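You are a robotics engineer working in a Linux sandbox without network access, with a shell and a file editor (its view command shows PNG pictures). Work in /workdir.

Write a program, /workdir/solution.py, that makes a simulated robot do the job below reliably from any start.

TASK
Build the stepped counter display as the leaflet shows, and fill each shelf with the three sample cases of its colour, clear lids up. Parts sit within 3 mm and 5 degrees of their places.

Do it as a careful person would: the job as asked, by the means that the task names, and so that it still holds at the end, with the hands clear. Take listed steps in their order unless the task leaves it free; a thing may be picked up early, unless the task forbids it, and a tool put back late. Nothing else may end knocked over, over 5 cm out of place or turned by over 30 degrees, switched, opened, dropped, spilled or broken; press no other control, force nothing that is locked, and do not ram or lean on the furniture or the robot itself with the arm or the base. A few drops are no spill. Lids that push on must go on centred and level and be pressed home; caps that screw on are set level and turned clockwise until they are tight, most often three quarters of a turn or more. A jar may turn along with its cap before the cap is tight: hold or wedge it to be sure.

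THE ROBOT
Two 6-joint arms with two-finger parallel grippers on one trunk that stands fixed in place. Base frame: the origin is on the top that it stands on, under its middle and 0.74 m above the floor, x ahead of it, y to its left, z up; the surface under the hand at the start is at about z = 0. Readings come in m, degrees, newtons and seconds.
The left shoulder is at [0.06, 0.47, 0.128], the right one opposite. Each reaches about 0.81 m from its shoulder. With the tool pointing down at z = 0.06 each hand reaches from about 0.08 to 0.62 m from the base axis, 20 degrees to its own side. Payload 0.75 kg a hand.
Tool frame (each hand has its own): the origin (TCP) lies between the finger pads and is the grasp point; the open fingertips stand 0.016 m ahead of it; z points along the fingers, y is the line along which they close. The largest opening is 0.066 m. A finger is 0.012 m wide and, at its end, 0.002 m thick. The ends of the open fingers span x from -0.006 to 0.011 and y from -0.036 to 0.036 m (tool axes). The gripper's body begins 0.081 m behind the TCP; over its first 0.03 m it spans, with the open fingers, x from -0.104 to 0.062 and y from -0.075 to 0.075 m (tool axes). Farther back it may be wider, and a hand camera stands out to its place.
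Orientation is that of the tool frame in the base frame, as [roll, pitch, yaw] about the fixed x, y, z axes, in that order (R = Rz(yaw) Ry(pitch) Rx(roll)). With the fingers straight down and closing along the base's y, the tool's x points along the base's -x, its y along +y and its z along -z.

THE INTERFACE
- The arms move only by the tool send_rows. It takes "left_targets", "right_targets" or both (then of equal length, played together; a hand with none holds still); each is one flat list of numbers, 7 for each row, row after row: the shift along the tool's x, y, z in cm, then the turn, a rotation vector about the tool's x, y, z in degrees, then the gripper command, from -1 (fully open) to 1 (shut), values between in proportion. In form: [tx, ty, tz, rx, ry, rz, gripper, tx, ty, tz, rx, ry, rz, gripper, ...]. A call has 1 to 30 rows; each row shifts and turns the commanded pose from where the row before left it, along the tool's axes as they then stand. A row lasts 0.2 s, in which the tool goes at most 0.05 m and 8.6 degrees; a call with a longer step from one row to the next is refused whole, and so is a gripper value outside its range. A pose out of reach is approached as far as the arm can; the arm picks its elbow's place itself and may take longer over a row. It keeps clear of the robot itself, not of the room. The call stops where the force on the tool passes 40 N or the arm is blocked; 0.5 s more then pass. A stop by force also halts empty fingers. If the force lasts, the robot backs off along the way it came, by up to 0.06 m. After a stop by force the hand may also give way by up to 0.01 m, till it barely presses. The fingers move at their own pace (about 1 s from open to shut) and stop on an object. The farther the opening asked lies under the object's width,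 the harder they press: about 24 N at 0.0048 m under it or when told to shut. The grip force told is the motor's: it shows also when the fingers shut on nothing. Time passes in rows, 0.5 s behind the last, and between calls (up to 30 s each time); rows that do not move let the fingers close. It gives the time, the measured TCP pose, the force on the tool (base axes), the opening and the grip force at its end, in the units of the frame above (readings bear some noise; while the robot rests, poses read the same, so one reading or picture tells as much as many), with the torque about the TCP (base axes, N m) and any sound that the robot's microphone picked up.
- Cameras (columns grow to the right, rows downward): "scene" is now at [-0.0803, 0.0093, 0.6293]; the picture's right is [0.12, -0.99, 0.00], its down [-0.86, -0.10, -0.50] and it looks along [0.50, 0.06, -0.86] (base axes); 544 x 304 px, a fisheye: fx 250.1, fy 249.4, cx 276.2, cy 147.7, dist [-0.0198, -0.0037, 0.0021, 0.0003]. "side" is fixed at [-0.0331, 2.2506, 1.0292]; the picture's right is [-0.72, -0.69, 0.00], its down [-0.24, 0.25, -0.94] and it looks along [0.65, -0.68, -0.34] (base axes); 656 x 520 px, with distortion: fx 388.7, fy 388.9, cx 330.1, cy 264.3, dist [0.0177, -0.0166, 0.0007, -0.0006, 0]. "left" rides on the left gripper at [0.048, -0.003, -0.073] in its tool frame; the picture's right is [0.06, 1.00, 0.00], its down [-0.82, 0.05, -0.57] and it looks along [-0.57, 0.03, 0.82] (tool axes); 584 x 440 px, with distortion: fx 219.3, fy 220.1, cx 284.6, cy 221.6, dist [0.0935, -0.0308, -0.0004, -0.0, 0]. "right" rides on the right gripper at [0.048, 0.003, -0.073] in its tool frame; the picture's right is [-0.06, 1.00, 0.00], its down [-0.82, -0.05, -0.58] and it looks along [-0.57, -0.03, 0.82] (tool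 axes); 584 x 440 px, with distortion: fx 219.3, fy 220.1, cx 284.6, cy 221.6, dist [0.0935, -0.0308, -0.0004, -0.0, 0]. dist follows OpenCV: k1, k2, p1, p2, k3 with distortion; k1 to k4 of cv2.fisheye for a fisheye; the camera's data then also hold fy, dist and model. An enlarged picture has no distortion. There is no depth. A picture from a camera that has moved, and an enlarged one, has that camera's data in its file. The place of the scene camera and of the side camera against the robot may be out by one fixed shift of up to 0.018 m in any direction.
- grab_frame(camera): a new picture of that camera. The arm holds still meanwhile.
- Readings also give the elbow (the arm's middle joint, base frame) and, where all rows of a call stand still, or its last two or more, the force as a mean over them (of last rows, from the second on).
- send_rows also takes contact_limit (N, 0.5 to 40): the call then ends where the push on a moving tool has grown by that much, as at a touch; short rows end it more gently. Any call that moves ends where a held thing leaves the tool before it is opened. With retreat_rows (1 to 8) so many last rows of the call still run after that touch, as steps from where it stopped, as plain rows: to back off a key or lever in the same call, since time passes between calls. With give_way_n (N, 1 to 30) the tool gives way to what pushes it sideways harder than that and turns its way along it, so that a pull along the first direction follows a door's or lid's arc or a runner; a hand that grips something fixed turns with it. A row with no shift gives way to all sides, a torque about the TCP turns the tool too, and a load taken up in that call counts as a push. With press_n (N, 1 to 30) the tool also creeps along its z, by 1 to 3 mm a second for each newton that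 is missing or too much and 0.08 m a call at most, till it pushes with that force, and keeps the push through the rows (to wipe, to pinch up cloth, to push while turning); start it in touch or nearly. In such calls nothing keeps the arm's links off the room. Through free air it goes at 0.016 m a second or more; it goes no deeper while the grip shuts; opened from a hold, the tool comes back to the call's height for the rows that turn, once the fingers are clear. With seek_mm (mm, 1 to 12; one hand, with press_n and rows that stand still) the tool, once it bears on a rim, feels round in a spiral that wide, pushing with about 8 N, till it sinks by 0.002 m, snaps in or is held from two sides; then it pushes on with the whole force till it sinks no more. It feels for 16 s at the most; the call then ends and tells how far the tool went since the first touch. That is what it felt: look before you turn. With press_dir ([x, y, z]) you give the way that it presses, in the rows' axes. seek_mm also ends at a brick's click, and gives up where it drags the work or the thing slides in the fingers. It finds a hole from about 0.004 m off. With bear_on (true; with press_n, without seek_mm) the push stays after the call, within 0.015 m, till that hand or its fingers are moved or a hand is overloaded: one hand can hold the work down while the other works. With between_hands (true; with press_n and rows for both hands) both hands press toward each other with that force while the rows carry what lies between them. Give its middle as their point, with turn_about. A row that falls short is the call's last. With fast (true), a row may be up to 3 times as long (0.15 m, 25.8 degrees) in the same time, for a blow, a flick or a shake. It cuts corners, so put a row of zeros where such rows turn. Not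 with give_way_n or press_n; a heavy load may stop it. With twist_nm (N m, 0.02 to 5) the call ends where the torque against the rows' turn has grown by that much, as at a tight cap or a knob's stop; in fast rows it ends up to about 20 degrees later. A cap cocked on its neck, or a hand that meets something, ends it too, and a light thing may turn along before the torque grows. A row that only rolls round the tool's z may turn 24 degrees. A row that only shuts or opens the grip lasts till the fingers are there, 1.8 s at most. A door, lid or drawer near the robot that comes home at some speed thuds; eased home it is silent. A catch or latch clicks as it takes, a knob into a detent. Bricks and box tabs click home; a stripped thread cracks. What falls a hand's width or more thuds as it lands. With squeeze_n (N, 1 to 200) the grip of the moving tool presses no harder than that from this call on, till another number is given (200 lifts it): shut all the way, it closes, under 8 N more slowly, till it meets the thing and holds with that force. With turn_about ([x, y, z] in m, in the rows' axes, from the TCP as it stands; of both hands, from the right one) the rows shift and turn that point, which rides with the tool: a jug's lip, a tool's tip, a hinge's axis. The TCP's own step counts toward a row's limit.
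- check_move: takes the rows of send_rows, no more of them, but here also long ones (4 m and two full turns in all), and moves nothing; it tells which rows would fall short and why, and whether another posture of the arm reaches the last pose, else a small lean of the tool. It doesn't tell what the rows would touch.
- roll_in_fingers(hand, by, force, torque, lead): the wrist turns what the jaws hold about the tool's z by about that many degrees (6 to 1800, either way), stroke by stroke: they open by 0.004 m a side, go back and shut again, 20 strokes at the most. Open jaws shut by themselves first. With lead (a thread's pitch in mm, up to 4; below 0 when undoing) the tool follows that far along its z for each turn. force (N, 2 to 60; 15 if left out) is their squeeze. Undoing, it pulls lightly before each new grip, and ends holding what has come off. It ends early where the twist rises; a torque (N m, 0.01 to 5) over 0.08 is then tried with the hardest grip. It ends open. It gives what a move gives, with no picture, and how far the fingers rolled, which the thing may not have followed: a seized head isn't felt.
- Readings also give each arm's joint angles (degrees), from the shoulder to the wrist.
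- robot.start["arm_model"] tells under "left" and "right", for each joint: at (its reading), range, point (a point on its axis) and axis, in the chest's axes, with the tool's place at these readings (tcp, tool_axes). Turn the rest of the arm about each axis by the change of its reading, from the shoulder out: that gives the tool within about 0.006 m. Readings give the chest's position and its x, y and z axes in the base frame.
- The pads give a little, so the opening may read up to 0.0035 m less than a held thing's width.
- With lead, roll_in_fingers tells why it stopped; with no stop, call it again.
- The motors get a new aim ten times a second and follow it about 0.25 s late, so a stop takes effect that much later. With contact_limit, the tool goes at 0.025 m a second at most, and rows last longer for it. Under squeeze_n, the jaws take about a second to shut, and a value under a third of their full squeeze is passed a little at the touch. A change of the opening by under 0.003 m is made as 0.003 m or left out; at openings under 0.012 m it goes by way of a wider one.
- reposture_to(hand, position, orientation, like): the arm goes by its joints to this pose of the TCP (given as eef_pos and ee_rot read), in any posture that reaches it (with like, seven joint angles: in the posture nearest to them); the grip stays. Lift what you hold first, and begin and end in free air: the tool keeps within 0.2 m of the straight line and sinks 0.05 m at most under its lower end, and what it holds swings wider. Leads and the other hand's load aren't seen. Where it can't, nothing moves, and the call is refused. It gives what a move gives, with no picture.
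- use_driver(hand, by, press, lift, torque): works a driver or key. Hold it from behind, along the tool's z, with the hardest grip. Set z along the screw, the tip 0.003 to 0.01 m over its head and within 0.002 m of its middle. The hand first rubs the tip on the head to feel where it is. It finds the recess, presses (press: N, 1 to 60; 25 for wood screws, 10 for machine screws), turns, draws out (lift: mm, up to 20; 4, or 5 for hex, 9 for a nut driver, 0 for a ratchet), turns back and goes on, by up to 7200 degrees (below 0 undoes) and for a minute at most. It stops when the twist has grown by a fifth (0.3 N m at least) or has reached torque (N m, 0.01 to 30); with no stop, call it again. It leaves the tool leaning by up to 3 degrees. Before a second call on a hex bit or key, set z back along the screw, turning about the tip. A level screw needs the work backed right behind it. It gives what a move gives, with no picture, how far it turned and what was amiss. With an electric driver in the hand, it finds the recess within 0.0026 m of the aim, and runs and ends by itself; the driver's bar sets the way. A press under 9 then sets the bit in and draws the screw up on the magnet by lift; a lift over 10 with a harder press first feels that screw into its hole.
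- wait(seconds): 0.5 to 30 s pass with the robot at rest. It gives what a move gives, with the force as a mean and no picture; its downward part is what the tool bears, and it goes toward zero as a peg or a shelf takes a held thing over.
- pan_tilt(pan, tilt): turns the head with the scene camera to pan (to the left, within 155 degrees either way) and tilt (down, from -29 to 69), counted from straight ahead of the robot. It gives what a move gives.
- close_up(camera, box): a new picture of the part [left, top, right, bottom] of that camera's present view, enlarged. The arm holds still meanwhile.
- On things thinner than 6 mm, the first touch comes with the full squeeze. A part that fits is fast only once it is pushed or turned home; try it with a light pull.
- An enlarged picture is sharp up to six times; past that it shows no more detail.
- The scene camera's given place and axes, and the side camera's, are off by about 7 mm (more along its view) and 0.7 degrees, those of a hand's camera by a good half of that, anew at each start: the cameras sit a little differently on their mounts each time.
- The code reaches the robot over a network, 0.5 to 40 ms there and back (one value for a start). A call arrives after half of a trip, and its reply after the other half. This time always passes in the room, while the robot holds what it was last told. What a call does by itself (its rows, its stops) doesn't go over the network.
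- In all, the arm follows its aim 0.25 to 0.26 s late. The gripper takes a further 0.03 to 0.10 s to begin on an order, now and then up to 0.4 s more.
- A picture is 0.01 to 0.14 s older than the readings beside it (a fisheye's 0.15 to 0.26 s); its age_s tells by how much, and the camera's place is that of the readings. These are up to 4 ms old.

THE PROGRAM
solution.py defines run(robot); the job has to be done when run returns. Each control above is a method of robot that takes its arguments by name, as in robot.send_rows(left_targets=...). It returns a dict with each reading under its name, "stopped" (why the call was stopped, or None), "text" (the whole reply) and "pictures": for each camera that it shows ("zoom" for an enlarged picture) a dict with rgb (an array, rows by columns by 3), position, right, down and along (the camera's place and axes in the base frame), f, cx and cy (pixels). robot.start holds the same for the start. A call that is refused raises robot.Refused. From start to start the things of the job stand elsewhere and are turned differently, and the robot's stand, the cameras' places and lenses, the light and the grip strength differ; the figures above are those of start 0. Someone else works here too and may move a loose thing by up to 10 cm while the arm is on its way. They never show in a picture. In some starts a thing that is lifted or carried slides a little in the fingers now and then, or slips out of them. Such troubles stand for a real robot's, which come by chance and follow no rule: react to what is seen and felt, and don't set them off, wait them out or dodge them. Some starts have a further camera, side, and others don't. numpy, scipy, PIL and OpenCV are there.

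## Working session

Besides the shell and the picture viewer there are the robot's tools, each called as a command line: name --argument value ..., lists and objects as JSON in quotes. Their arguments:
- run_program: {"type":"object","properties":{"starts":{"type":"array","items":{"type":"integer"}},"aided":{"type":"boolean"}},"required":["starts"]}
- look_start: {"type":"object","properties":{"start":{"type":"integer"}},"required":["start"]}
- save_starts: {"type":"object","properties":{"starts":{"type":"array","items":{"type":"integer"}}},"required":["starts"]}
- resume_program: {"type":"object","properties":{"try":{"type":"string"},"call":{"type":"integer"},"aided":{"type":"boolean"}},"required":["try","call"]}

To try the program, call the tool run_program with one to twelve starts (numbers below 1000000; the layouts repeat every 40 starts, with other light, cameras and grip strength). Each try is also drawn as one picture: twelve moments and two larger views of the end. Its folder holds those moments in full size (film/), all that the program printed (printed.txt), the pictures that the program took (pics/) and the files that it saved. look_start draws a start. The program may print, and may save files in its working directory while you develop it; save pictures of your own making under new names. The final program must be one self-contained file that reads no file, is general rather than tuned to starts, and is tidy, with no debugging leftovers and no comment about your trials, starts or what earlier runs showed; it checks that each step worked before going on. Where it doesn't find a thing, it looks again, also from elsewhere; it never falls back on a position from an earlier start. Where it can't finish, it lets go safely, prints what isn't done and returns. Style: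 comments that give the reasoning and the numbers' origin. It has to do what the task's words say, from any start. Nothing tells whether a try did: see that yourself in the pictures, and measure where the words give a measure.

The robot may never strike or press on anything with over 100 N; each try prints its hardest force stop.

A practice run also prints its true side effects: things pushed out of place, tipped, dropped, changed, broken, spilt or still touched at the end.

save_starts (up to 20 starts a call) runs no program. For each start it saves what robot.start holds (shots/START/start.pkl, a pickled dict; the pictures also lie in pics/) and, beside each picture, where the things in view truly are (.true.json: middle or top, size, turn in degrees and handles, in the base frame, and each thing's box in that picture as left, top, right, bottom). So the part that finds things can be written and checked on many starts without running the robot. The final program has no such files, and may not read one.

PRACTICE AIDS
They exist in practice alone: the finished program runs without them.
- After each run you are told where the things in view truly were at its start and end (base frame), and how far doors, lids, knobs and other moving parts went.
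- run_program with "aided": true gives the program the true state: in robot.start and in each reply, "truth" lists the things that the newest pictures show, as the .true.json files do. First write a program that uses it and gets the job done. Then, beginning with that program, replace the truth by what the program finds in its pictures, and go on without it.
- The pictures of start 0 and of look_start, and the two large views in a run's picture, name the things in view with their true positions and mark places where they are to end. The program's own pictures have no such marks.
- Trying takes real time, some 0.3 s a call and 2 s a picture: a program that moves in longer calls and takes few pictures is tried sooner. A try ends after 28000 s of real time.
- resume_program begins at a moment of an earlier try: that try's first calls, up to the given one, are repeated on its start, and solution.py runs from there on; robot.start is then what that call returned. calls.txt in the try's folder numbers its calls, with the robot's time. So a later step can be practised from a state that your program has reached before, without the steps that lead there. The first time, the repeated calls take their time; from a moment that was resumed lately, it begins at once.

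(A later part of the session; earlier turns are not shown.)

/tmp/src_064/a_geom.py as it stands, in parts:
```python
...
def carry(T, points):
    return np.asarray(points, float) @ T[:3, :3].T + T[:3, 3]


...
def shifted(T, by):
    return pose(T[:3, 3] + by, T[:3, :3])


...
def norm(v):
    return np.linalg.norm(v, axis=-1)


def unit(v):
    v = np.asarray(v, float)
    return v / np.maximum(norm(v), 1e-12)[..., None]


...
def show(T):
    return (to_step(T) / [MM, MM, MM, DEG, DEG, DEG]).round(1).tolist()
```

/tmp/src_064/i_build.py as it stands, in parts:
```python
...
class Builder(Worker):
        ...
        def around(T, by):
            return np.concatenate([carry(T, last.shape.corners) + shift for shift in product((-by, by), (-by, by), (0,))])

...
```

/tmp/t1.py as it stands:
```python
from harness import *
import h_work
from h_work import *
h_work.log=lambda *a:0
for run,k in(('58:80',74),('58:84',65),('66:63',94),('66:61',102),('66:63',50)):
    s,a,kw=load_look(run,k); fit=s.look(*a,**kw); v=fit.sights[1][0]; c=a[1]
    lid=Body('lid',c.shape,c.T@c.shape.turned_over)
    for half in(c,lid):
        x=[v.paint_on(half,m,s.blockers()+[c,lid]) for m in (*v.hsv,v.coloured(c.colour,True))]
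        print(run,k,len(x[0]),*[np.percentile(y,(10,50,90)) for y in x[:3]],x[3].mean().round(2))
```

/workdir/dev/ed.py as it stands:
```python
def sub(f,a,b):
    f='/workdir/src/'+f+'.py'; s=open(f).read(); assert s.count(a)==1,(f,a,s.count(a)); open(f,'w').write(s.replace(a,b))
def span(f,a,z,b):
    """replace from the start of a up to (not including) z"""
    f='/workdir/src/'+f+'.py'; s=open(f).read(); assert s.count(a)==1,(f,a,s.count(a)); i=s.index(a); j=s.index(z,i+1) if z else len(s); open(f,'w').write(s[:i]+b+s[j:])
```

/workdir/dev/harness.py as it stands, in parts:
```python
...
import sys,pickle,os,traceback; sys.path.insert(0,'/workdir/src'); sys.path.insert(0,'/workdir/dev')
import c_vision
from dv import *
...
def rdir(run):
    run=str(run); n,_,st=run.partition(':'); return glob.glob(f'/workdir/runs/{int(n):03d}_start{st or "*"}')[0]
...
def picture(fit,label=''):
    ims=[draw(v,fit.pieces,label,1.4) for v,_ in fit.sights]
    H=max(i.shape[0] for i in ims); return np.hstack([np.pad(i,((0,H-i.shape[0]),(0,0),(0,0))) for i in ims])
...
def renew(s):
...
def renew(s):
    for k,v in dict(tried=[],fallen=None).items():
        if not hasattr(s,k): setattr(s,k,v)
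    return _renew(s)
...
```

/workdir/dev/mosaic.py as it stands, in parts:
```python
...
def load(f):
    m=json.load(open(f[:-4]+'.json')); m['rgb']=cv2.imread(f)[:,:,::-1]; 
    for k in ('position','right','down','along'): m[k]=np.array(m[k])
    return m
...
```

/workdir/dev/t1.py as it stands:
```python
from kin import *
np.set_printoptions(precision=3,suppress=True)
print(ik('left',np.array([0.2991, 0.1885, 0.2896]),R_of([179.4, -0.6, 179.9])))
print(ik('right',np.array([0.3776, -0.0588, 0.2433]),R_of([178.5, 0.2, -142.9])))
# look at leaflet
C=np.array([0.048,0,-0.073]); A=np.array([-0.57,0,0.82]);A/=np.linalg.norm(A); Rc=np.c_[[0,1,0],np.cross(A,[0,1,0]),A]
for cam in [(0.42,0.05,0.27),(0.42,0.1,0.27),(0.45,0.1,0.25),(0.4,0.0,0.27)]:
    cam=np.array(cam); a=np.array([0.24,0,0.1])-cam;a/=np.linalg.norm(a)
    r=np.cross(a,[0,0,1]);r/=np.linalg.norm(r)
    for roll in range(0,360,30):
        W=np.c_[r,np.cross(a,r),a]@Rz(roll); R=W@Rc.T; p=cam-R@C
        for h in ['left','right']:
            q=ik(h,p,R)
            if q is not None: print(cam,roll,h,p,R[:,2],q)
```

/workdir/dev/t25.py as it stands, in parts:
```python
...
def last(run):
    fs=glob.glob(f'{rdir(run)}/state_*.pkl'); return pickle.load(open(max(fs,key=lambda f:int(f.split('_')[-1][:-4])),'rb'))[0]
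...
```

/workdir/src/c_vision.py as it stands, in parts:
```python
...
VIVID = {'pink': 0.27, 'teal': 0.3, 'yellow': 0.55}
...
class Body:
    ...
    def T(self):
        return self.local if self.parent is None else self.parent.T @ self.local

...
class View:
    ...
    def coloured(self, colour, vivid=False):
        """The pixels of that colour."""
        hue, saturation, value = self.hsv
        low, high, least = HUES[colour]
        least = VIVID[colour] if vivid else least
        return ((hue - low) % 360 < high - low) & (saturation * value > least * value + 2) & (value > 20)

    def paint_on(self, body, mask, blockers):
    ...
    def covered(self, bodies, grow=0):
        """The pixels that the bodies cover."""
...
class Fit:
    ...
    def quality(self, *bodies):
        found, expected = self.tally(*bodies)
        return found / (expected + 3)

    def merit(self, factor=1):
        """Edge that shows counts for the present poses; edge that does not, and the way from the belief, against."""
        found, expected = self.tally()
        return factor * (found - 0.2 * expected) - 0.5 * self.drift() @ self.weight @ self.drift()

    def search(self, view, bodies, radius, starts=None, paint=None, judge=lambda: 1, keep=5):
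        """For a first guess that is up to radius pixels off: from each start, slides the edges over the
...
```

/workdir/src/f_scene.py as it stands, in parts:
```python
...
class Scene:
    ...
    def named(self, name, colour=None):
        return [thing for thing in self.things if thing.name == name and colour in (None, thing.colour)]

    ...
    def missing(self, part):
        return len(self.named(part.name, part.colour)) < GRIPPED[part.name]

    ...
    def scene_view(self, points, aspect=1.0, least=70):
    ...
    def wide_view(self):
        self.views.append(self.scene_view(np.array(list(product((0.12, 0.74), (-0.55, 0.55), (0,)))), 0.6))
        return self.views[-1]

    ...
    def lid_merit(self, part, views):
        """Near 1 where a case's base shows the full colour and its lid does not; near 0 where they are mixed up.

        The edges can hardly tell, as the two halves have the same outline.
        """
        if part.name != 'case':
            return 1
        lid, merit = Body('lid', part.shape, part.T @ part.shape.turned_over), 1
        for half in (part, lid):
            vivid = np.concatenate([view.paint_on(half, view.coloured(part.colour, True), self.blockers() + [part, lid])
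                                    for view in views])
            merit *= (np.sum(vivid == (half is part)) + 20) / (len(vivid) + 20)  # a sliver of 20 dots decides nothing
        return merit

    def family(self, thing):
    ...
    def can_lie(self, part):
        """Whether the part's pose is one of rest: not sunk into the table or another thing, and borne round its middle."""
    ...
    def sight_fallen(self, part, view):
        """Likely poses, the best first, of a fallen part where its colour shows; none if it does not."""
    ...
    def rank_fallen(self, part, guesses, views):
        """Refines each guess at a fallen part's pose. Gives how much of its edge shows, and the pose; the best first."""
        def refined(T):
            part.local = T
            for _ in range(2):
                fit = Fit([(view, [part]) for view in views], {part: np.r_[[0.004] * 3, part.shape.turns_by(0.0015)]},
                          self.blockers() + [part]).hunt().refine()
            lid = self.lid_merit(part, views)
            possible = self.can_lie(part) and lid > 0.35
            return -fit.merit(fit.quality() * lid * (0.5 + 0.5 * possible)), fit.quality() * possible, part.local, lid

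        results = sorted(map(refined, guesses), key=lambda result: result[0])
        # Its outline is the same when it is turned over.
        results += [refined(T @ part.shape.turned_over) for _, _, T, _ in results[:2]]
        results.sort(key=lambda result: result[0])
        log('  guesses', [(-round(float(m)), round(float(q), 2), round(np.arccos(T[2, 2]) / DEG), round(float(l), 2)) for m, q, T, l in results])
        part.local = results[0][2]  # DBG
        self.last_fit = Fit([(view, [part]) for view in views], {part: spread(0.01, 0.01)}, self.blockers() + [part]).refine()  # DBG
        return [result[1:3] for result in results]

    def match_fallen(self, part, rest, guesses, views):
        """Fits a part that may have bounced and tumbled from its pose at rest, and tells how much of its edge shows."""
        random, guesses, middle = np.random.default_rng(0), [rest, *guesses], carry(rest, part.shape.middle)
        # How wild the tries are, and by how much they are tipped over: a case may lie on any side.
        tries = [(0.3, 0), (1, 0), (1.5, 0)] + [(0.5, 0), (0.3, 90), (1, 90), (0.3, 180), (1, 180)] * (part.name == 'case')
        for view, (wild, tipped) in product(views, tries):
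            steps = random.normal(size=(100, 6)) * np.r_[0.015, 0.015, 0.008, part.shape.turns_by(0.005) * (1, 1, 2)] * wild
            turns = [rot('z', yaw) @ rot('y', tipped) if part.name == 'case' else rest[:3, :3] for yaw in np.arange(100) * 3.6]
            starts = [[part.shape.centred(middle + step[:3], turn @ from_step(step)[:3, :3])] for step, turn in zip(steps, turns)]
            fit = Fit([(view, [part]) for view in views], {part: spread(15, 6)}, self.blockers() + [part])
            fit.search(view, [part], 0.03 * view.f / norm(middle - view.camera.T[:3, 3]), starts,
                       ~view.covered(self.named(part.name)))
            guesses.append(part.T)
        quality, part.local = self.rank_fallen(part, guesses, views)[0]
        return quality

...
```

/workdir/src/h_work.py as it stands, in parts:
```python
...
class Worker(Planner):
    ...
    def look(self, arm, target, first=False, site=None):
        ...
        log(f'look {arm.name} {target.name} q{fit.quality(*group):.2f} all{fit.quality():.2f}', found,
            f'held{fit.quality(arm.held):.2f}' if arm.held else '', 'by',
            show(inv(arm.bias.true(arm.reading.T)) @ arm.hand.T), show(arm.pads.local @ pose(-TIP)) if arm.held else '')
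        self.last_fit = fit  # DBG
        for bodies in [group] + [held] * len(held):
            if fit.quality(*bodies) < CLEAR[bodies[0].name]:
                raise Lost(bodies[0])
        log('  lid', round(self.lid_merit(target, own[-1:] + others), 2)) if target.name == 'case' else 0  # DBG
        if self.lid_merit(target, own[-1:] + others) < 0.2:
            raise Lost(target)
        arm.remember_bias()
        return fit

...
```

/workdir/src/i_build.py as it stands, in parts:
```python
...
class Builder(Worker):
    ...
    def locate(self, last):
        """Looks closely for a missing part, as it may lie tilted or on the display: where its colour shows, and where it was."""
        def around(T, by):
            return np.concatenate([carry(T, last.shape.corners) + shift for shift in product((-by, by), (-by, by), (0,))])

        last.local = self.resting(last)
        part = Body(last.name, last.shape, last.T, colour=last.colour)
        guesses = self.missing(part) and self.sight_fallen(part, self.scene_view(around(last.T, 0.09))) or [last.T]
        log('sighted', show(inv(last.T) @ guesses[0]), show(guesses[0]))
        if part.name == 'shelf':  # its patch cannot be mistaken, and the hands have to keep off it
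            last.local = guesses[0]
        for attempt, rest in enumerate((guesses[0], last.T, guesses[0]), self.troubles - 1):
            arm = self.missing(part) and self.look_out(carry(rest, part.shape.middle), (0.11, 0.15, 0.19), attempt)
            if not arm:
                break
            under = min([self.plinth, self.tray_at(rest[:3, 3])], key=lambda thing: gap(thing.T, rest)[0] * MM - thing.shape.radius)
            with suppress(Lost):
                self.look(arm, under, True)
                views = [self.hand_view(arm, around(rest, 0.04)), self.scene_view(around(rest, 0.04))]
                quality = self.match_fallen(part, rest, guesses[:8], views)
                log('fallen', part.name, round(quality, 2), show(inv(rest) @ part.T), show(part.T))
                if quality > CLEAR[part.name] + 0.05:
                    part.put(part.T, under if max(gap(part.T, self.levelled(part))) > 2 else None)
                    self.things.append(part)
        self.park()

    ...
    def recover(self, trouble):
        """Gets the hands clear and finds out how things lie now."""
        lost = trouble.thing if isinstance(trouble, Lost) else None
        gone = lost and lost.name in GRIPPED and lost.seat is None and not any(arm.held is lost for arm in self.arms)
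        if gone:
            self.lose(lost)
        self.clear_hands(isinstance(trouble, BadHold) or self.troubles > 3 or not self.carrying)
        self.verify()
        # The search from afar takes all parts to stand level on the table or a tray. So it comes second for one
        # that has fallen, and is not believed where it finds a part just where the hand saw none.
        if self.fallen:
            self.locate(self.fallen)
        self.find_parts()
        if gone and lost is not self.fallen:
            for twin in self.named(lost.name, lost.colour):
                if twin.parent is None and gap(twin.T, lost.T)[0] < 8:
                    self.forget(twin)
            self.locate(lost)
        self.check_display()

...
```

```bash
cd /workdir/dev; cp /tmp/t1.py t1.py; python3 t1.py
```

```text
58:80 74 67 [165.99 176.37 188.77] [0.41 0.71 0.86] [ 6.37  9.81 21.44] 0.03
58:80 74 601 [ 38.01 173.21 333.44] [0.01 0.06 0.16] [ 71.66  87.03 100.92] 0.01
58:84 65 57 [176.56 184.72 189.82] [0.58 0.78 0.9 ] [11.5  14.64 18.73] 0.07
58:84 65 601 [173.2  185.08 312.49] [0.02 0.07 0.2 ] [ 76.95  93.19 111.55] 0.01
66:63 94 44 [163.92 167.81 173.86] [0.11 0.24 0.28] [29.69 31.3  76.45] 0.0
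66:63 94 601 [135.14 323.76 344.77] [0.01 0.02 0.04] [ 99.75 106.96 147.18] 0.0
66:61 102 56 [160.3  169.5  177.48] [0.3  0.73 0.86] [ 5.3   8.1  18.01] 0.0
66:61 102 601 [  7.36 166.98 349.59] [0.01 0.04 0.1 ] [ 78.85  95.1  106.9 ] 0.0
66:63 50 26 [332.14 340.58 347.49] [0.09 0.18 0.2 ] [41.75 43.13 72.6 ] 0.0
66:63 50 601 [336.37 342.7  349.48] [0.05 0.09 0.24] [ 96.63 106.46 143.91] 0.04
```

```bash
cd /workdir/dev; cat > /tmp/e2.py <<'E'
from ed import *
sub('c_vision','''        least = VIVID[colour] if vivid else least
        return ((hue - low) % 360 < high - low) & (saturation * value > least * value + 2) & (value > 20)
''','''        least, darkest = (VIVID[colour], 5) if vivid else (least, 20)
        return ((hue - low) % 360 < high - low) & (saturation * value > least * value + 2) & (value > darkest)
''')
sub('f_scene',"self.can_lie(part) and lid > 0.35","self.can_lie(part) and lid > 0.2")
sub('f_scene',"fit.quality() * lid * (0.5","fit.quality() * lid ** 0.5 * (0.5")
sub('h_work',"self.lid_merit(target, own[-1:] + others) < 0.2:","self.lid_merit(target, own[-1:] + others) < 0.12:")
E
cp /tmp/e2.py e2.py; python3 e2.py; cat > fal4.py <<'E'
# python3 fal4.py [v] RUN:start [n ...]  replays the match<n> of cases
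from harness import *
import time,f_scene,re
from f_scene import *
lines=[]; f_scene.log=lambda *a:lines.append(' '.join(map(str,a)))
ims=[]; jobs=[]; out=sys.argv[1]
for a in sys.argv[2:]:
    if ':' in a: d=rdir(a)
    elif a=='all': jobs+=[(d,m) for m in sorted(int(re.findall(r'(\d+)\.pkl',f)[0]) for f in glob.glob(f'{d}/match*.pkl'))]
    elif a!='v': jobs.append((d,int(a)))
for d,m in jobs:
    s,part,rest,G,views=pickle.load(open(f"{d}/match{m}.pkl","rb"))
    if part.name!='case': continue
    renew(s); part.shape=s.shapes[part.name]; t=time.time(); q=s.match_fallen(part,rest,G,views)
    print(d[-11:],m,part.colour,round(q,2),show(part.T)[:3],round(np.arccos(part.T[2,2])/DEG),'L%.2f'%s.lid_merit(part,views),'%.0fs'%(time.time()-t),lines[-1][:260] if 'v' in sys.argv else '',flush=True)
    im=picture(s.last_fit,f'{m} {q:.2f}')
    for i in range(0,im.shape[1],584):
        p=im[:,i:i+584]; k=min(250/p.shape[1],220/p.shape[0]); p=cv2.resize(p,None,fx=k,fy=k,interpolation=cv2.INTER_AREA)
        ims.append(np.pad(p,((0,220-p.shape[0]),(0,250-p.shape[1]),(0,0))))
while len(ims)%6: ims.append(ims[0]*0)
cv2.imwrite(f'v/{out}.png',np.vstack([np.hstack(ims[i:i+6]) for i in range(0,len(ims),6)]))
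E
python3 fal4.py a 66:63 all > /tmp/l1.txt 2>&1 & python3 fal4.py b 66:61 all 66:64 all > /tmp/l2.txt 2>&1; wait; cat /tmp/l1.txt /tmp/l2.txt
```

```text
066_start63 609 pink 0.54 [459.1, 67.7, 43.1] 1 L0.85 28s 
066_start63 697 pink 0.52 [363.2, -6.0, 37.2] 4 L0.97 29s 
066_start63 745 pink 0.82 [392.2, 88.5, 18.6] 180 L0.90 25s 
066_start63 837 teal 0.53 [430.6, -3.0, 64.2] 1 L0.65 29s 
066_start63 927 teal 0.58 [543.3, 186.7, 11.8] 34 L0.93 23s 
066_start63 1016 teal 0.67 [374.3, 141.3, 1.2] 1 L0.74 25s 
066_start63 1099 yellow 0.45 [495.6, 171.4, 41.5] 165 L0.29 25s 
066_start63 1151 yellow 0.42 [498.5, 174.8, 22.4] 166 L0.42 21s 
066_start63 1203 yellow 0.65 [541.6, 282.5, 22.3] 179 L0.93 16s 
066_start63 1256 yellow 0.49 [539.0, 271.2, 22.5] 86 L0.89 17s 
066_start63 1349 yellow 0.58 [634.6, 28.8, 17.0] 90 L0.89 18s 
066_start63 1444 yellow 0.6 [531.2, 95.6, 15.6] 90 L0.42 19s 
066_start63 1498 yellow 0.73 [542.8, 283.7, 22.1] 178 L0.86 17s 
066_start61 772 pink 0.73 [411.5, 140.1, 26.3] 169 L0.97 23s 
066_start61 802 pink 0.83 [411.1, 139.9, 26.8] 169 L0.96 24s 
066_start61 853 pink 0.73 [472.6, 332.8, 22.7] 90 L0.97 25s 
066_start61 940 pink 0.53 [519.8, 182.9, 14.4] 35 L0.98 24s 
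066_start61 1084 pink 0.69 [569.7, 71.8, 19.0] 179 L0.99 25s 
066_start61 1173 teal 0.61 [419.2, -15.5, 60.9] 21 L0.49 30s 
066_start61 1265 teal 0.44 [479.8, -6.6, 79.6] 168 L0.59 29s 
066_start64 583 pink 0.58 [296.8, 156.9, 26.7] 101 L0.74 19s 
```

```bash
cd /workdir/dev; python3 fal4.py t v 66:63 1099 1151 1444 66:61 1265 66:64 583 66:61 1173
```

```text
066_start63 1099 yellow 0.45 [495.6, 171.4, 41.5] 165 L0.29 20s   guesses [(8, 0.45, 165, 0.29), (7, 0.47, 93, 0.36), (6, 0.36, 14, 0.28), (5, 0.47, 166, 0.32), (5, 0.36, 13, 0.27), (4, 0.35, 14, 0.26), (3, 0.3, 6, 0.25), (2, 0.0, 2, 0.32), (2, 0.26, 1, 0.47), (2, 0.26, 1, 0.47), (1, 0.0, 71, 0.04), (1, 0.0, 147, 0.03), (1
066_start63 1151 yellow 0.42 [498.5, 174.8, 22.4] 166 L0.42 19s   guesses [(5, 0.42, 166, 0.42), (5, 0.34, 6, 0.39), (5, 0.42, 175, 0.21), (3, 0.32, 12, 0.32), (3, 0.31, 15, 0.35), (3, 0.32, 16, 0.26), (2, 0.0, 5, 0.47), (2, 0.0, 163, 0.16), (2, 0.0, 60, 0.4), (2, 0.27, 11, 0.44), (2, 0.0, 75, 0.02), (1, 0.0, 157, 0.04), (
066_start63 1444 yellow 0.6 [531.2, 95.6, 15.6] 90 L0.42 19s   guesses [(13, 0.6, 90, 0.42), (4, 0.39, 173, 0.32), (4, 0.0, 44, 0.62), (3, 0.3, 25, 0.32), (2, 0.0, 161, 0.32), (2, 0.0, 87, 0.03), (2, 0.0, 87, 0.03), (1, 0.0, 18, 0.58), (1, 0.0, 38, 0.06), (1, 0.0, 155, 0.08), (1, 0.0, 24, 0.33), (0, 0.0, 25, 0.7), (0, 0
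066_start61 1265 teal 0.44 [479.8, -6.6, 79.6] 168 L0.59 21s   guesses [(9, 0.44, 168, 0.59), (4, 0.35, 18, 0.35), (4, 0.0, 11, 0.3), (4, 0.0, 11, 0.3), (4, 0.0, 173, 0.6), (2, 0.0, 174, 0.51), (2, 0.29, 36, 0.21), (1, 0.0, 88, 0.03), (1, 0.0, 15, 0.1), (1, 0.0, 34, 0.18), (1, 0.0, 71, 0.02), (1, 0.0, 5, 0.08), (1, 0.0,
066_start64 583 pink 0.58 [296.8, 156.9, 26.7] 101 L0.74 15s   guesses [(10, 0.58, 101, 0.74), (6, 0.49, 163, 0.26), (6, 0.37, 17, 0.48), (5, 0.36, 17, 0.44), (5, 0.34, 4, 0.46), (4, 0.52, 172, 0.27), (4, 0.42, 164, 0.26), (4, 0.34, 5, 0.49), (4, 0.34, 12, 0.37), (4, 0.35, 23, 0.38), (2, 0.0, 85, 0.2), (2, 0.57, 83, 0.2
066_start61 1173 teal 0.61 [419.2, -15.5, 60.9] 21 L0.49 20s   guesses [(32, 0.61, 21, 0.49), (32, 0.61, 21, 0.49), (32, 0.61, 21, 0.49), (32, 0.61, 21, 0.49), (2, 0.0, 159, 0.01), (2, 0.0, 159, 0.01), (2, 0.0, 159, 0.01), (2, 0.0, 174, 0.63), (2, 0.0, 73, 0.13), (2, 0.0, 173, 0.05), (2, 0.0, 5, 0.07), (1, 0.0, 5, 0.07)
```

View /workdir/dev/v/t.png

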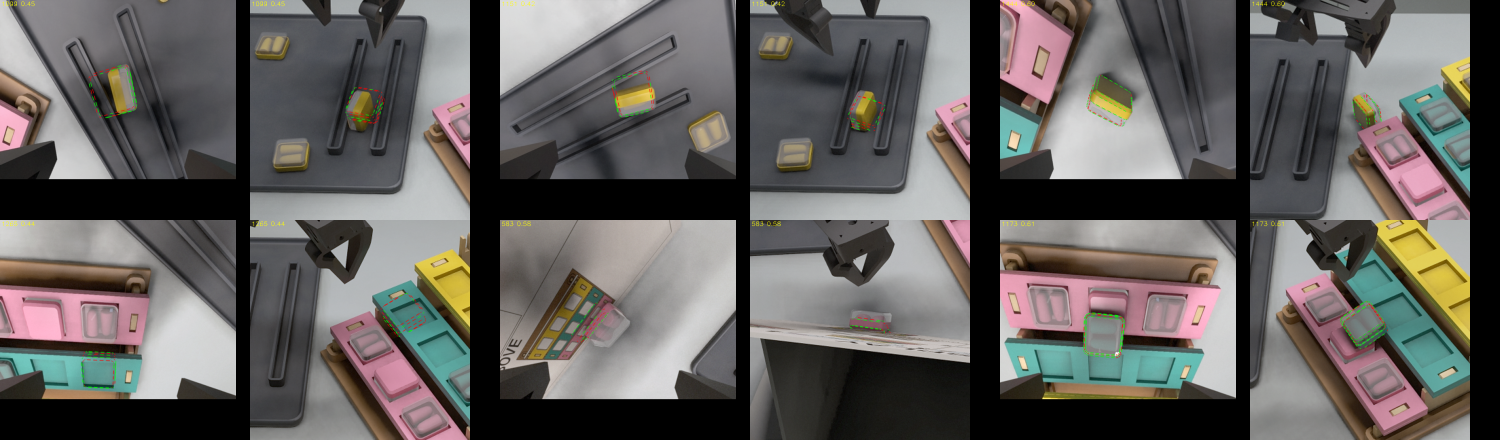

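```bash
cd /workdir/dev; cat > e2.py <<'E'
from ed import *
sub('f_scene','''            fit.search(view, [part], 0.03 * view.f / norm(middle - view.camera.T[:3, 3]), starts,
                       ~view.covered(self.named(part.name)))
''','''            # Through its lid an upright case shows little colour.
            paint = ~view.covered(self.named(part.name)) * (view.coloured(part.colour) if tipped else 1)
            fit.search(view, [part], 0.03 * view.f / norm(middle - view.camera.T[:3, 3]), starts, paint,
                       lambda: self.lid_merit(part, [view]))
''')
sub('i_build','''        guesses = self.missing(part) and self.sight_fallen(part, self.scene_view(around(last.T, 0.09))) or [last.T]
''','''        guesses = self.missing(part) and (self.sight_fallen(part, self.scene_view(around(last.T, 0.09)))
                                          or self.sight_fallen(part, self.wide_view())) or [last.T]
''')
sub('i_build','''        lost = trouble.thing if isinstance(trouble, Lost) else None
''','''        # A part that lies askew may have been misjudged or bumped.
        lost = trouble.thing if isinstance(trouble, Lost) else next((part for part in self.things if part.askew), None)
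''')
E
python3 e2.py; python3 fal4.py a 66:63 all > /tmp/l1.txt 2>&1 & python3 fal4.py b 66:61 all 66:64 all > /tmp/l2.txt 2>&1; wait; cat /tmp/l1.txt /tmp/l2.txt; grep -n -B22 "pkl match 1265" ../runs/066_start61/log.txt | cut -c1-200 | tail -12; grep -n "teal" ../runs/066_start61/log.txt | cut -c1-140 | head -60 | tail -42 | grep -v refind
```

```text
066_start63 609 pink 0.54 [459.1, 67.7, 43.1] 1 L0.85 27s 
066_start63 697 pink 0.52 [363.2, -6.0, 37.2] 4 L0.97 28s 
066_start63 745 pink 0.82 [392.2, 88.5, 18.6] 180 L0.90 25s 
066_start63 837 teal 0.53 [430.6, -3.0, 64.2] 1 L0.65 29s 
066_start63 927 teal 0.58 [543.3, 186.7, 11.7] 34 L0.93 24s 
066_start63 1016 teal 0.66 [374.3, 141.3, 1.2] 1 L0.74 24s 
066_start63 1099 yellow 0.69 [498.2, 170.4, 20.3] 89 L0.95 25s 
066_start63 1151 yellow 0.69 [498.8, 170.6, 20.2] 90 L0.95 22s 
066_start63 1203 yellow 0.65 [541.6, 282.5, 22.3] 179 L0.93 18s 
066_start63 1256 yellow 0.49 [539.0, 271.2, 22.5] 86 L0.89 17s 
066_start63 1349 yellow 0.58 [634.6, 28.8, 17.0] 90 L0.89 19s 
066_start63 1444 yellow 0.3 [550.9, 139.4, 10.0] 30 L1.00 20s 
066_start63 1498 yellow 0.73 [542.8, 283.7, 22.1] 178 L0.86 16s 
066_start61 772 pink 0.73 [411.5, 140.1, 26.3] 169 L0.97 24s 
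066_start61 802 pink 0.83 [411.1, 139.9, 26.8] 169 L0.96 22s 
066_start61 853 pink 0.73 [472.6, 332.8, 22.8] 90 L0.97 26s 
066_start61 940 pink 0.53 [519.8, 182.9, 14.4] 35 L0.98 23s 
066_start61 1084 pink 0.69 [569.7, 71.8, 19.0] 179 L0.99 25s 
066_start61 1173 teal 0.61 [419.2, -15.5, 60.9] 21 L0.49 28s 
066_start61 1265 teal 0.44 [479.8, -6.6, 79.6] 168 L0.59 29s 
066_start64 583 pink 0.5 [307.3, 161.8, 23.3] 158 L0.28 19s 
1074-refind header blue q0.93 c0.77 [0.0, -0.0, 0.0, 0.0, 0.0, -0.0] 
1075-refind tray None q0.79 c1.00 [-0.3, 0.1, 0.1, 0.0, -0.1, -0.0] 
1076-refind case teal q0.56 c0.91 [-0.0, -0.2, -0.0, 0.0, -0.0, -0.0] 
1077-refind case yellow q0.56 c0.99 [0.5, -0.1, 0.0, 0.0, -0.0, 0.0] 
1078-refind case yellow q0.57 c0.98 [0.6, -0.5, 0.0, -0.0, 0.0, 0.0] 
1079-refind case yellow q0.51 c0.98 [0.4, -0.2, 0.0, 0.0, 0.0, -0.0] 
1080-  pkl sight 1260
1081-sighted [0.0, 0.0, 0.0, 0.0, 0.0, 0.0] [471.6, 33.7, 54.4, 0.4, 4.2, -48.6]
1082-   ov 112 after call 1261
1083-look left plinth q0.72 all0.74 [[209, 209]]  by [0.8, -0.8, -0.3, -0.1, -0.1, -0.1] 
1084-  guesses [(23, 0.55, 109), (23, 0.53, 109), (18, 0.53, 71), (14, 0.52, 71), (12, 0.42, 88), (9, 0.0, 2), (9, 0.0, 2), (7, 0.34, 15), (7, 0.35, 18), (7, 0.41, 115), (7, 0.33, 12), (5, 0.29, 5), (
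1085:  pkl match 1265
474:FILL shelf teal [8.0, 0.0, 55.0] right 0.61 [462.7, -382.4, 4.0, 0.0, 0.0, 174.1] [-0.0, -1.7, 17.9, 122.0, 122.0, -10.7]
518:FILL shelf teal [8.0, 0.0, 55.0] right 0.96 [480.0, -149.6, 12.5, 3.3, -9.7, 135.7] [-0.0, -1.7, 17.9, 122.0, 122.0, -10.7]
555:PLACED shelf teal [-0.3 -0.2  0.1] 0.1
974:FILL case teal [0.0, 54.0, 4.0] left 0.85 [448.6, 227.5, 4.0, 0.0, 0.0, 17.7] [0.0, 1.2, 25.8, 116.4, 116.4, -20.5]
1014:FILL case teal [0.0, 54.0, 4.0] right 0.49 [419.2, -15.7, 61.1, -11.0, -18.6, -61.4] [-0.0, -4.1, 26.1, -110.4, 110.4, 29.6]
1049:PLACED case teal [0.  0.5 0.2] 0.4
1051:FILL case teal [0.0, -54.0, 4.0] left 0.83 [368.3, 278.2, 0.0, 0.0, 0.0, 31.3] [-2.7, 0.0, 26.0, 0.0, 155.0, -0.0]
1088:FILL case teal [0.0, -54.0, 4.0] left 0.57 [451.2, 52.4, 72.4, -68.6, -87.0, -29.5] [8.1, -0.0, 25.5, -166.3, 0.0, 68.9]
1108:FILL case teal [0.0, -54.0, 4.0] left 0 [451.0, 48.5, 52.7, -66.6, -103.2, -32.6] False
1137:FILL case teal [0.0, -54.0, 4.0] left 0 [451.5, 43.2, 51.4, -66.5, -115.0, -31.5] False
```

```bash
cd /workdir/dev; cat > e2.py <<'E'
from ed import *
sub('f_scene',"for view, (wild, tipped) in product(views, tries):","for (view, other), (wild, tipped) in product((views, views[::-1]), tries):")
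sub('f_scene','''                       lambda: self.lid_merit(part, [view]))
''','''                       lambda: self.lid_merit(part, [view]))
            # One view leaves the distance open; the other settles it.
            ray = unit(carry(part.T, part.shape.middle) - view.camera.T[:3, 3])
            fit.search(other, [part], 8, [[shifted(part.T, ray * far * MM)] for far in range(-30, 31, 3)], keep=2,
                       judge=lambda: self.lid_merit(part, views))
''')
E
python3 e2.py; python3 fal4.py a 66:63 all > /tmp/l1.txt 2>&1 & python3 fal4.py b 66:61 all 66:64 all > /tmp/l2.txt 2>&1; wait; cat /tmp/l1.txt /tmp/l2.txt
```

```text
066_start63 609 pink 0.54 [459.1, 67.7, 43.1] 1 L0.85 29s 
066_start63 697 pink 0.5 [363.3, -6.1, 37.2] 4 L0.97 31s 
066_start63 745 pink 0.82 [392.2, 88.5, 18.6] 180 L0.90 27s 
066_start63 837 teal 0.53 [430.7, -3.0, 64.1] 0 L0.64 31s 
066_start63 927 teal 0.59 [543.5, 186.9, 11.6] 34 L0.93 26s 
066_start63 1016 teal 0.66 [374.3, 141.3, 1.2] 1 L0.73 26s 
066_start63 1099 yellow 0.7 [498.3, 170.4, 20.3] 89 L0.95 27s 
066_start63 1151 yellow 0.69 [498.8, 170.6, 20.3] 90 L0.95 25s 
066_start63 1203 yellow 0.65 [541.6, 282.5, 22.3] 179 L0.93 19s 
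066_start63 1256 yellow 0.49 [539.0, 271.1, 22.8] 86 L0.89 20s 
066_start63 1349 yellow 0.58 [634.6, 28.8, 17.0] 90 L0.89 21s 
066_start63 1444 yellow 0.38 [549.0, 95.0, 8.7] 64 L0.82 24s 
066_start63 1498 yellow 0.73 [542.8, 283.7, 22.1] 178 L0.86 18s 
066_start61 772 pink 0.73 [411.5, 140.1, 26.3] 169 L0.97 26s 
066_start61 802 pink 0.83 [411.1, 139.9, 26.8] 169 L0.96 26s 
066_start61 853 pink 0.73 [472.6, 332.8, 22.7] 90 L0.97 26s 
066_start61 940 pink 0.53 [518.8, 184.5, 21.3] 176 L0.22 25s 
066_start61 1084 pink 0.69 [569.8, 71.8, 18.9] 179 L0.99 27s 
066_start61 1173 teal 0.61 [419.2, -15.5, 60.9] 21 L0.49 29s 
066_start61 1265 teal 0.41 [476.2, 3.2, 78.9] 108 L0.80 33s 
066_start64 583 pink 0.6 [297.2, 157.0, 36.0] 95 L0.40 23s 
```

```bash
cd /workdir/dev; sed -i 's/250\/p/380\/p/; s/220\/p/330\/p/; s/220-p/330-p/; s/250-p/380-p/; s/%6:/%4:/; s/i:i+6\]/i:i+4]/; s/len(ims),6)/len(ims),4)/' fal4.py; sed -i 's/lines\[-1\]\[:260\]/(show(rest),lines[-1][:260])/' fal4.py; python3 fal4.py t v 66:63 1444 66:61 940 66:64 583
```

```text
066_start63 1444 yellow 0.38 [549.0, 95.0, 8.7] 64 L0.82 23s ([551.8, 94.8, -0.4, 0.0, 0.0, 23.5], '  guesses [(6, 0.38, 64, 0.82), (5, 0.4, 143, 0.48), (4, 0.32, 26, 0.31), (2, 0.0, 29, 1.0), (2, 0.31, 26, 0.35), (2, 0.0, 89, 0.05), (2, 0.36, 158, 0.26), (2, 0.0, 87, 0.03), (2, 0.0, 87, 0.03), (2, 0.0, 49, 0.62), (1, 0.0, 15, 0.59), (1, 0.0, 170, 0.3), (1, ')
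066_start61 940 pink 0.53 [518.8, 184.5, 21.3] 176 L0.22 20s ([530.5, 188.7, 8.0, 0.0, 0.0, 112.5], '  guesses [(8, 0.53, 176, 0.22), (7, 0.35, 17, 0.8), (7, 0.35, 14, 0.82), (7, 0.34, 16, 0.77), (6, 0.33, 14, 0.77), (6, 0.34, 6, 0.53), (6, 0.36, 14, 0.39), (4, 0.3, 8, 0.46), (4, 0.0, 4, 0.37), (3, 0.0, 161, 0.13), (2, 0.0, 5, 0.84), (2, 0.0, 5, 0.84), (1, 0.')
066_start64 583 pink 0.6 [297.2, 157.0, 36.0] 95 L0.40 18s ([312.3, 164.1, 2.0, 0.0, 0.0, 28.8], '  guesses [(13, 0.6, 95, 0.4), (6, 0.38, 37, 0.49), (6, 0.37, 18, 0.51), (6, 0.37, 17, 0.53), (6, 0.43, 96, 0.39), (5, 0.47, 152, 0.34), (5, 0.45, 167, 0.26), (5, 0.49, 160, 0.33), (4, 0.36, 23, 0.34), (4, 0.0, 84, 0.65), (3, 0.31, 5, 0.6), (3, 0.0, 81, 0.2), ')
```

View /workdir/dev/v/t.png

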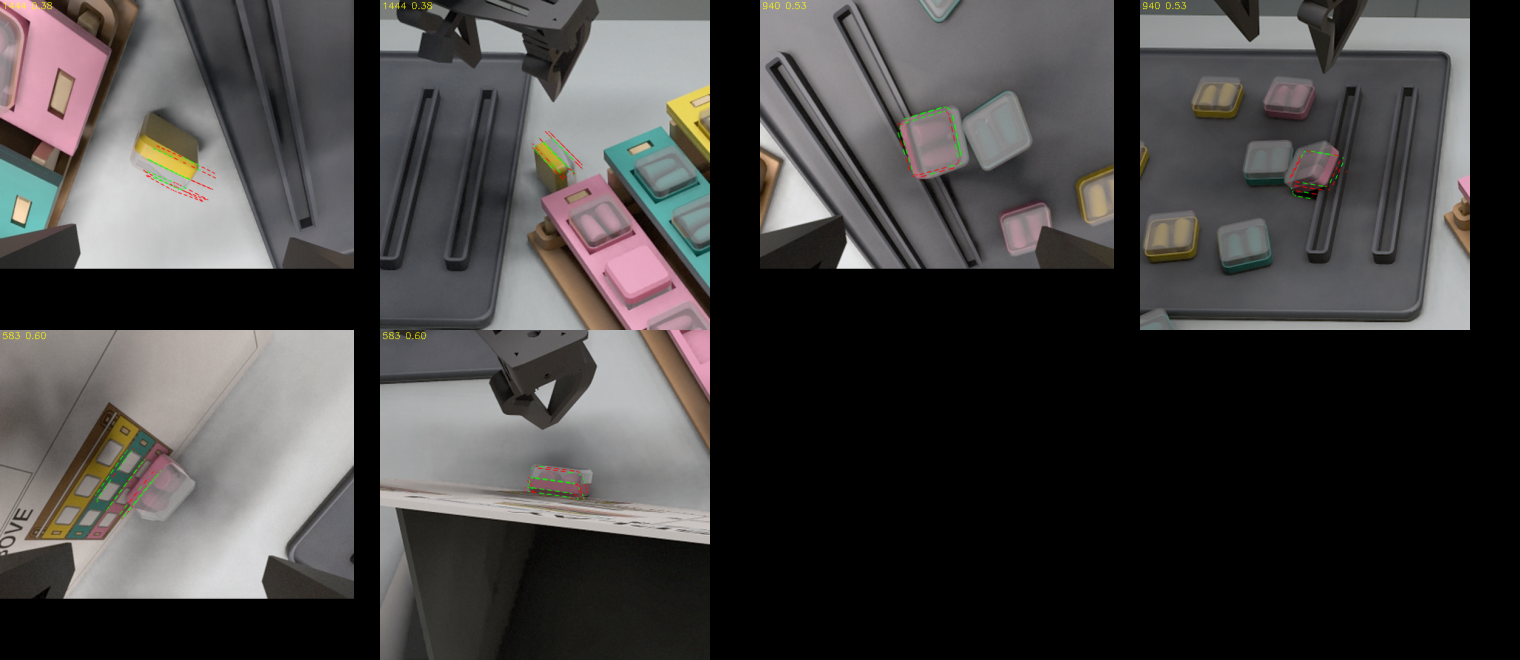

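```bash
cd /workdir/dev; cat > e2.py <<'E'
from ed import *
sub('f_scene',"[(0.5, 0), (0.3, 90), (1, 90), (0.3, 180), (1, 180)] * (part.name == 'case')","[(0.4, tipped) for tipped in range(30, 181, 30) if part.name == 'case']")
sub('f_scene',"(view.coloured(part.colour) if tipped else 1)","(0.3 + view.coloured(part.colour) * (tipped > 45))")
sub('f_scene','''            lid = self.lid_merit(part, views)
            possible = self.can_lie(part) and lid > 0.2
            return -fit.merit(fit.quality() * lid ** 0.5 * (0.5 + 0.5 * possible)), fit.quality() * possible, part.local, lid
''','''            quality, possible = fit.quality() * self.lid_merit(part, views) ** 0.5, self.can_lie(part)
            return -fit.merit(quality * (0.5 + 0.5 * possible)), quality * possible, part.local
''')
sub('f_scene',"for _, _, T, _ in results[:2]]","for _, _, T in results[:2]]")
sub('f_scene',"round(np.arccos(T[2, 2]) / DEG), round(float(l), 2)) for m, q, T, l in results])","round(np.arccos(T[2, 2]) / DEG)) for m, q, T in results])")
sub('f_scene',"return [result[1:3] for result in results]","return [result[1:] for result in results]")
sub('f_scene',"lambda: self.lid_merit(part, [view]))","lambda: self.lid_merit(part, [view]) ** 0.5)")
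sub('f_scene',"judge=lambda: self.lid_merit(part, views))","judge=lambda: self.lid_merit(part, views) ** 0.5)")
E
python3 e2.py; python3 fal4.py a 66:63 all > /tmp/l1.txt 2>&1 & python3 fal4.py b 66:61 all 66:64 all > /tmp/l2.txt 2>&1; wait; cat /tmp/l1.txt /tmp/l2.txt
```

```text
066_start63 609 pink 0.5 [459.1, 67.7, 43.1] 1 L0.85 33s 
066_start63 697 pink 0.5 [363.3, -6.0, 37.3] 4 L0.97 32s 
066_start63 745 pink 0.77 [392.2, 88.5, 18.6] 180 L0.90 29s 
066_start63 837 teal 0.42 [430.7, -3.0, 64.2] 1 L0.64 34s 
066_start63 927 teal 0.57 [543.5, 186.9, 11.6] 34 L0.93 29s 
066_start63 1016 teal 0.57 [374.3, 141.3, 1.2] 1 L0.73 29s 
066_start63 1099 yellow 0.68 [498.3, 170.4, 20.4] 89 L0.95 29s 
066_start63 1151 yellow 0.68 [498.8, 170.6, 20.3] 90 L0.95 28s 
066_start63 1203 yellow 0.62 [541.6, 282.5, 22.3] 179 L0.93 23s 
066_start63 1256 yellow 0.47 [539.0, 271.1, 22.7] 86 L0.89 24s 
066_start63 1349 yellow 0.55 [634.6, 28.8, 17.0] 90 L0.89 26s 
066_start63 1444 yellow 0.38 [531.2, 95.6, 15.6] 90 L0.42 27s 
066_start63 1498 yellow 0.68 [542.8, 283.7, 22.1] 178 L0.86 22s 
066_start61 772 pink 0.72 [411.5, 140.1, 26.3] 169 L0.97 28s 
066_start61 802 pink 0.81 [411.1, 139.9, 26.8] 169 L0.96 27s 
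066_start61 853 pink 0.72 [472.6, 332.8, 22.7] 90 L0.97 28s 
066_start61 940 pink 0.52 [519.8, 182.9, 14.4] 35 L0.98 29s 
066_start61 1084 pink 0.69 [569.6, 71.8, 19.1] 179 L0.99 31s 
066_start61 1173 teal 0.43 [419.2, -15.5, 60.9] 21 L0.49 34s 
066_start61 1265 teal 0.39 [476.4, -1.5, 69.3] 115 L0.82 34s 
066_start64 583 pink 0.64 [300.2, 162.1, 12.0] 58 L0.97 26s 
```

```bash
cd /workdir/dev; cat > e2.py <<'E'
from ed import *
sub('f_scene',"fit.quality() * self.lid_merit(part, views) ** 0.5, self","fit.quality() * self.lid_merit(part, views), self")
sub('f_scene',"lambda: self.lid_merit(part, [view]) ** 0.5)","lambda: self.lid_merit(part, [view]))")
sub('f_scene',"judge=lambda: self.lid_merit(part, views) ** 0.5)","judge=lambda: self.lid_merit(part, views))")
sub('f_scene','''"""Near 1 where a case's base shows the full colour and its lid does not; near 0 where they are mixed up.

        The edges can hardly tell, as the two halves have the same outline.
''','''"""A factor on a fit: over 0.65 where a case's base shows the full colour and its lid does not, else under 0.4.

        The edges can hardly tell the two halves apart. The root forgives a base that lies in shadow.
''')
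sub('f_scene',"decides nothing\n        return merit\n","decides nothing\n        return np.cbrt(merit)\n")
sub('h_work',"self.lid_merit(target, own[-1:] + others) < 0.12:","self.lid_merit(target, own[-1:] + others) < 0.5:")
E
python3 e2.py; sed -i "s/if part.name!='case': continue/if part.name!=KIND: continue/; s/^ims=\[\]; jobs/KIND='shelf' if 'shelf' in sys.argv else 'case'\nims=[]; jobs/; s/elif a!='v'/elif a not in('v','shelf')/" fal4.py; python3 fal4.py a shelf 66:63 all 66:61 all 63:69 all > /tmp/l1.txt 2>&1 & python3 fal4.py b shelf 66:64 all 62:62 all 64:60 all > /tmp/l2.txt 2>&1; wait; cat /tmp/l1.txt /tmp/l2.txt; for r in 066_start63 066_start61 063_start69 066_start64 062_start62 064_start60; do grep -h -B1 "^fallen shelf" ../runs/$r/log.txt | grep -v "^--" | paste - - | sed 's/\[[^]]*\] \[/[/' | cut -c1-70; done
```

```text
066_start63 314 pink 0.87 [468.8, -35.9, 40.4] 19 L1.00 20s 
066_start63 410 teal 0.84 [472.5, -95.6, 111.6] 0 L1.00 20s 
066_start63 518 yellow 0.92 [508.3, -136.0, 14.1] 14 L1.00 24s 
066_start61 309 pink 0.83 [484.9, -82.8, 25.4] 166 L1.00 19s 
066_start61 376 pink 0.93 [529.2, -389.4, 13.7] 180 L1.00 18s 
066_start61 498 pink 0.94 [539.6, -215.7, 0.0] 0 L1.00 19s 
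066_start61 592 teal 0.92 [480.0, -149.6, 12.5] 8 L1.00 18s 
066_start61 684 yellow 0.66 [551.2, -258.6, 9.5] 7 L1.00 21s 
063_start69 315 pink 0.86 [426.7, -55.7, 56.8] 75 L1.00 16s 
063_start69 372 pink 0.92 [419.2, -461.6, 0.4] 0 L1.00 12s 
066_start64 280 pink 0.91 [470.3, -83.1, 11.6] 6 L1.00 20s 
066_start64 395 teal 0.88 [471.2, -87.3, 15.4] 8 L1.00 22s 
066_start64 489 yellow 0.79 [475.5, -65.6, 111.0] 1 L1.00 19s 
062_start62 356 pink 0.94 [525.5, -176.1, 18.3] 174 L1.00 19s 
062_start62 416 pink 0.89 [538.6, -330.9, 13.5] 180 L1.00 18s 
062_start62 476 pink 0.88 [541.2, -332.9, 3.7] 0 L1.00 20s 
064_start60 857 teal 0.81 [479.8, -202.6, 16.2] 26 L1.00 18s 
064_start60 915 teal 0.86 [513.7, -330.6, 3.6] 0 L1.00 18s 
  pkl match 314	fallen shelf 0.87 [468.8, -35.9, 40.4, -19.6, -18.3, 1
  pkl match 410	fallen shelf 0.84 [472.5, -95.6, 111.6, 0.5, 0.0, 135.
  pkl match 518	fallen shelf 0.92 [508.3, -136.0, 14.1, -7.6, 12.5, 72
  pkl match 309	fallen shelf 0.83 [484.9, -82.8, 25.4, -99.5, 135.5, 1
  pkl match 376	fallen shelf 0.94 [529.2, -389.4, 13.7, -179.5, 11.6, 
  pkl match 498	fallen shelf 0.94 [539.6, -215.7, 0.0, -0.0, 0.0, 82.8
  pkl match 592	fallen shelf 0.92 [480.0, -149.6, 12.5, 3.3, -9.7, 135
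  pkl match 684	fallen shelf 0.66 [551.2, -258.6, 9.5, -6.5, 4.1, 53.3
  pkl match 315	fallen shelf 0.86 [426.7, -55.7, 56.8, 63.9, -48.3, 63
  pkl match 372	fallen shelf 0.92 [419.2, -461.6, 0.4, 0.2, -0.2, 94.5
  pkl match 280	fallen shelf 0.91 [470.3, -83.1, 11.6, 4.3, 5.0, 56.9]
  pkl match 395	fallen shelf 0.88 [471.2, -87.3, 15.4, -10.4, 0.4, 136
  pkl match 489	fallen shelf 0.79 [475.5, -65.6, 111.0, 0.7, -0.6, 124
  pkl match 356	fallen shelf 0.94 [525.5, -176.1, 18.3, 161.0, -67.9, 
  pkl match 416	fallen shelf 0.89 [538.6, -330.9, 13.5, 179.8, -5.8, 0
  pkl match 476	fallen shelf 0.88 [541.2, -332.9, 3.7, -0.4, 0.0, 176.
  pkl match 857	fallen shelf 0.81 [479.8, -202.6, 16.2, -16.0, 23.6, 8
  pkl match 915	fallen shelf 0.86 [513.7, -330.6, 3.6, 0.0, 0.1, 175.1
```

```bash
cd /workdir/dev; rm -rf /tmp/src_067; cp -r ../src /tmp/src_067; (cat slips.py; echo "C.update(count=dict(case=1),span=(0.35,0.98),seed=2)") > ../solution.py
```

```text
(no output)
```

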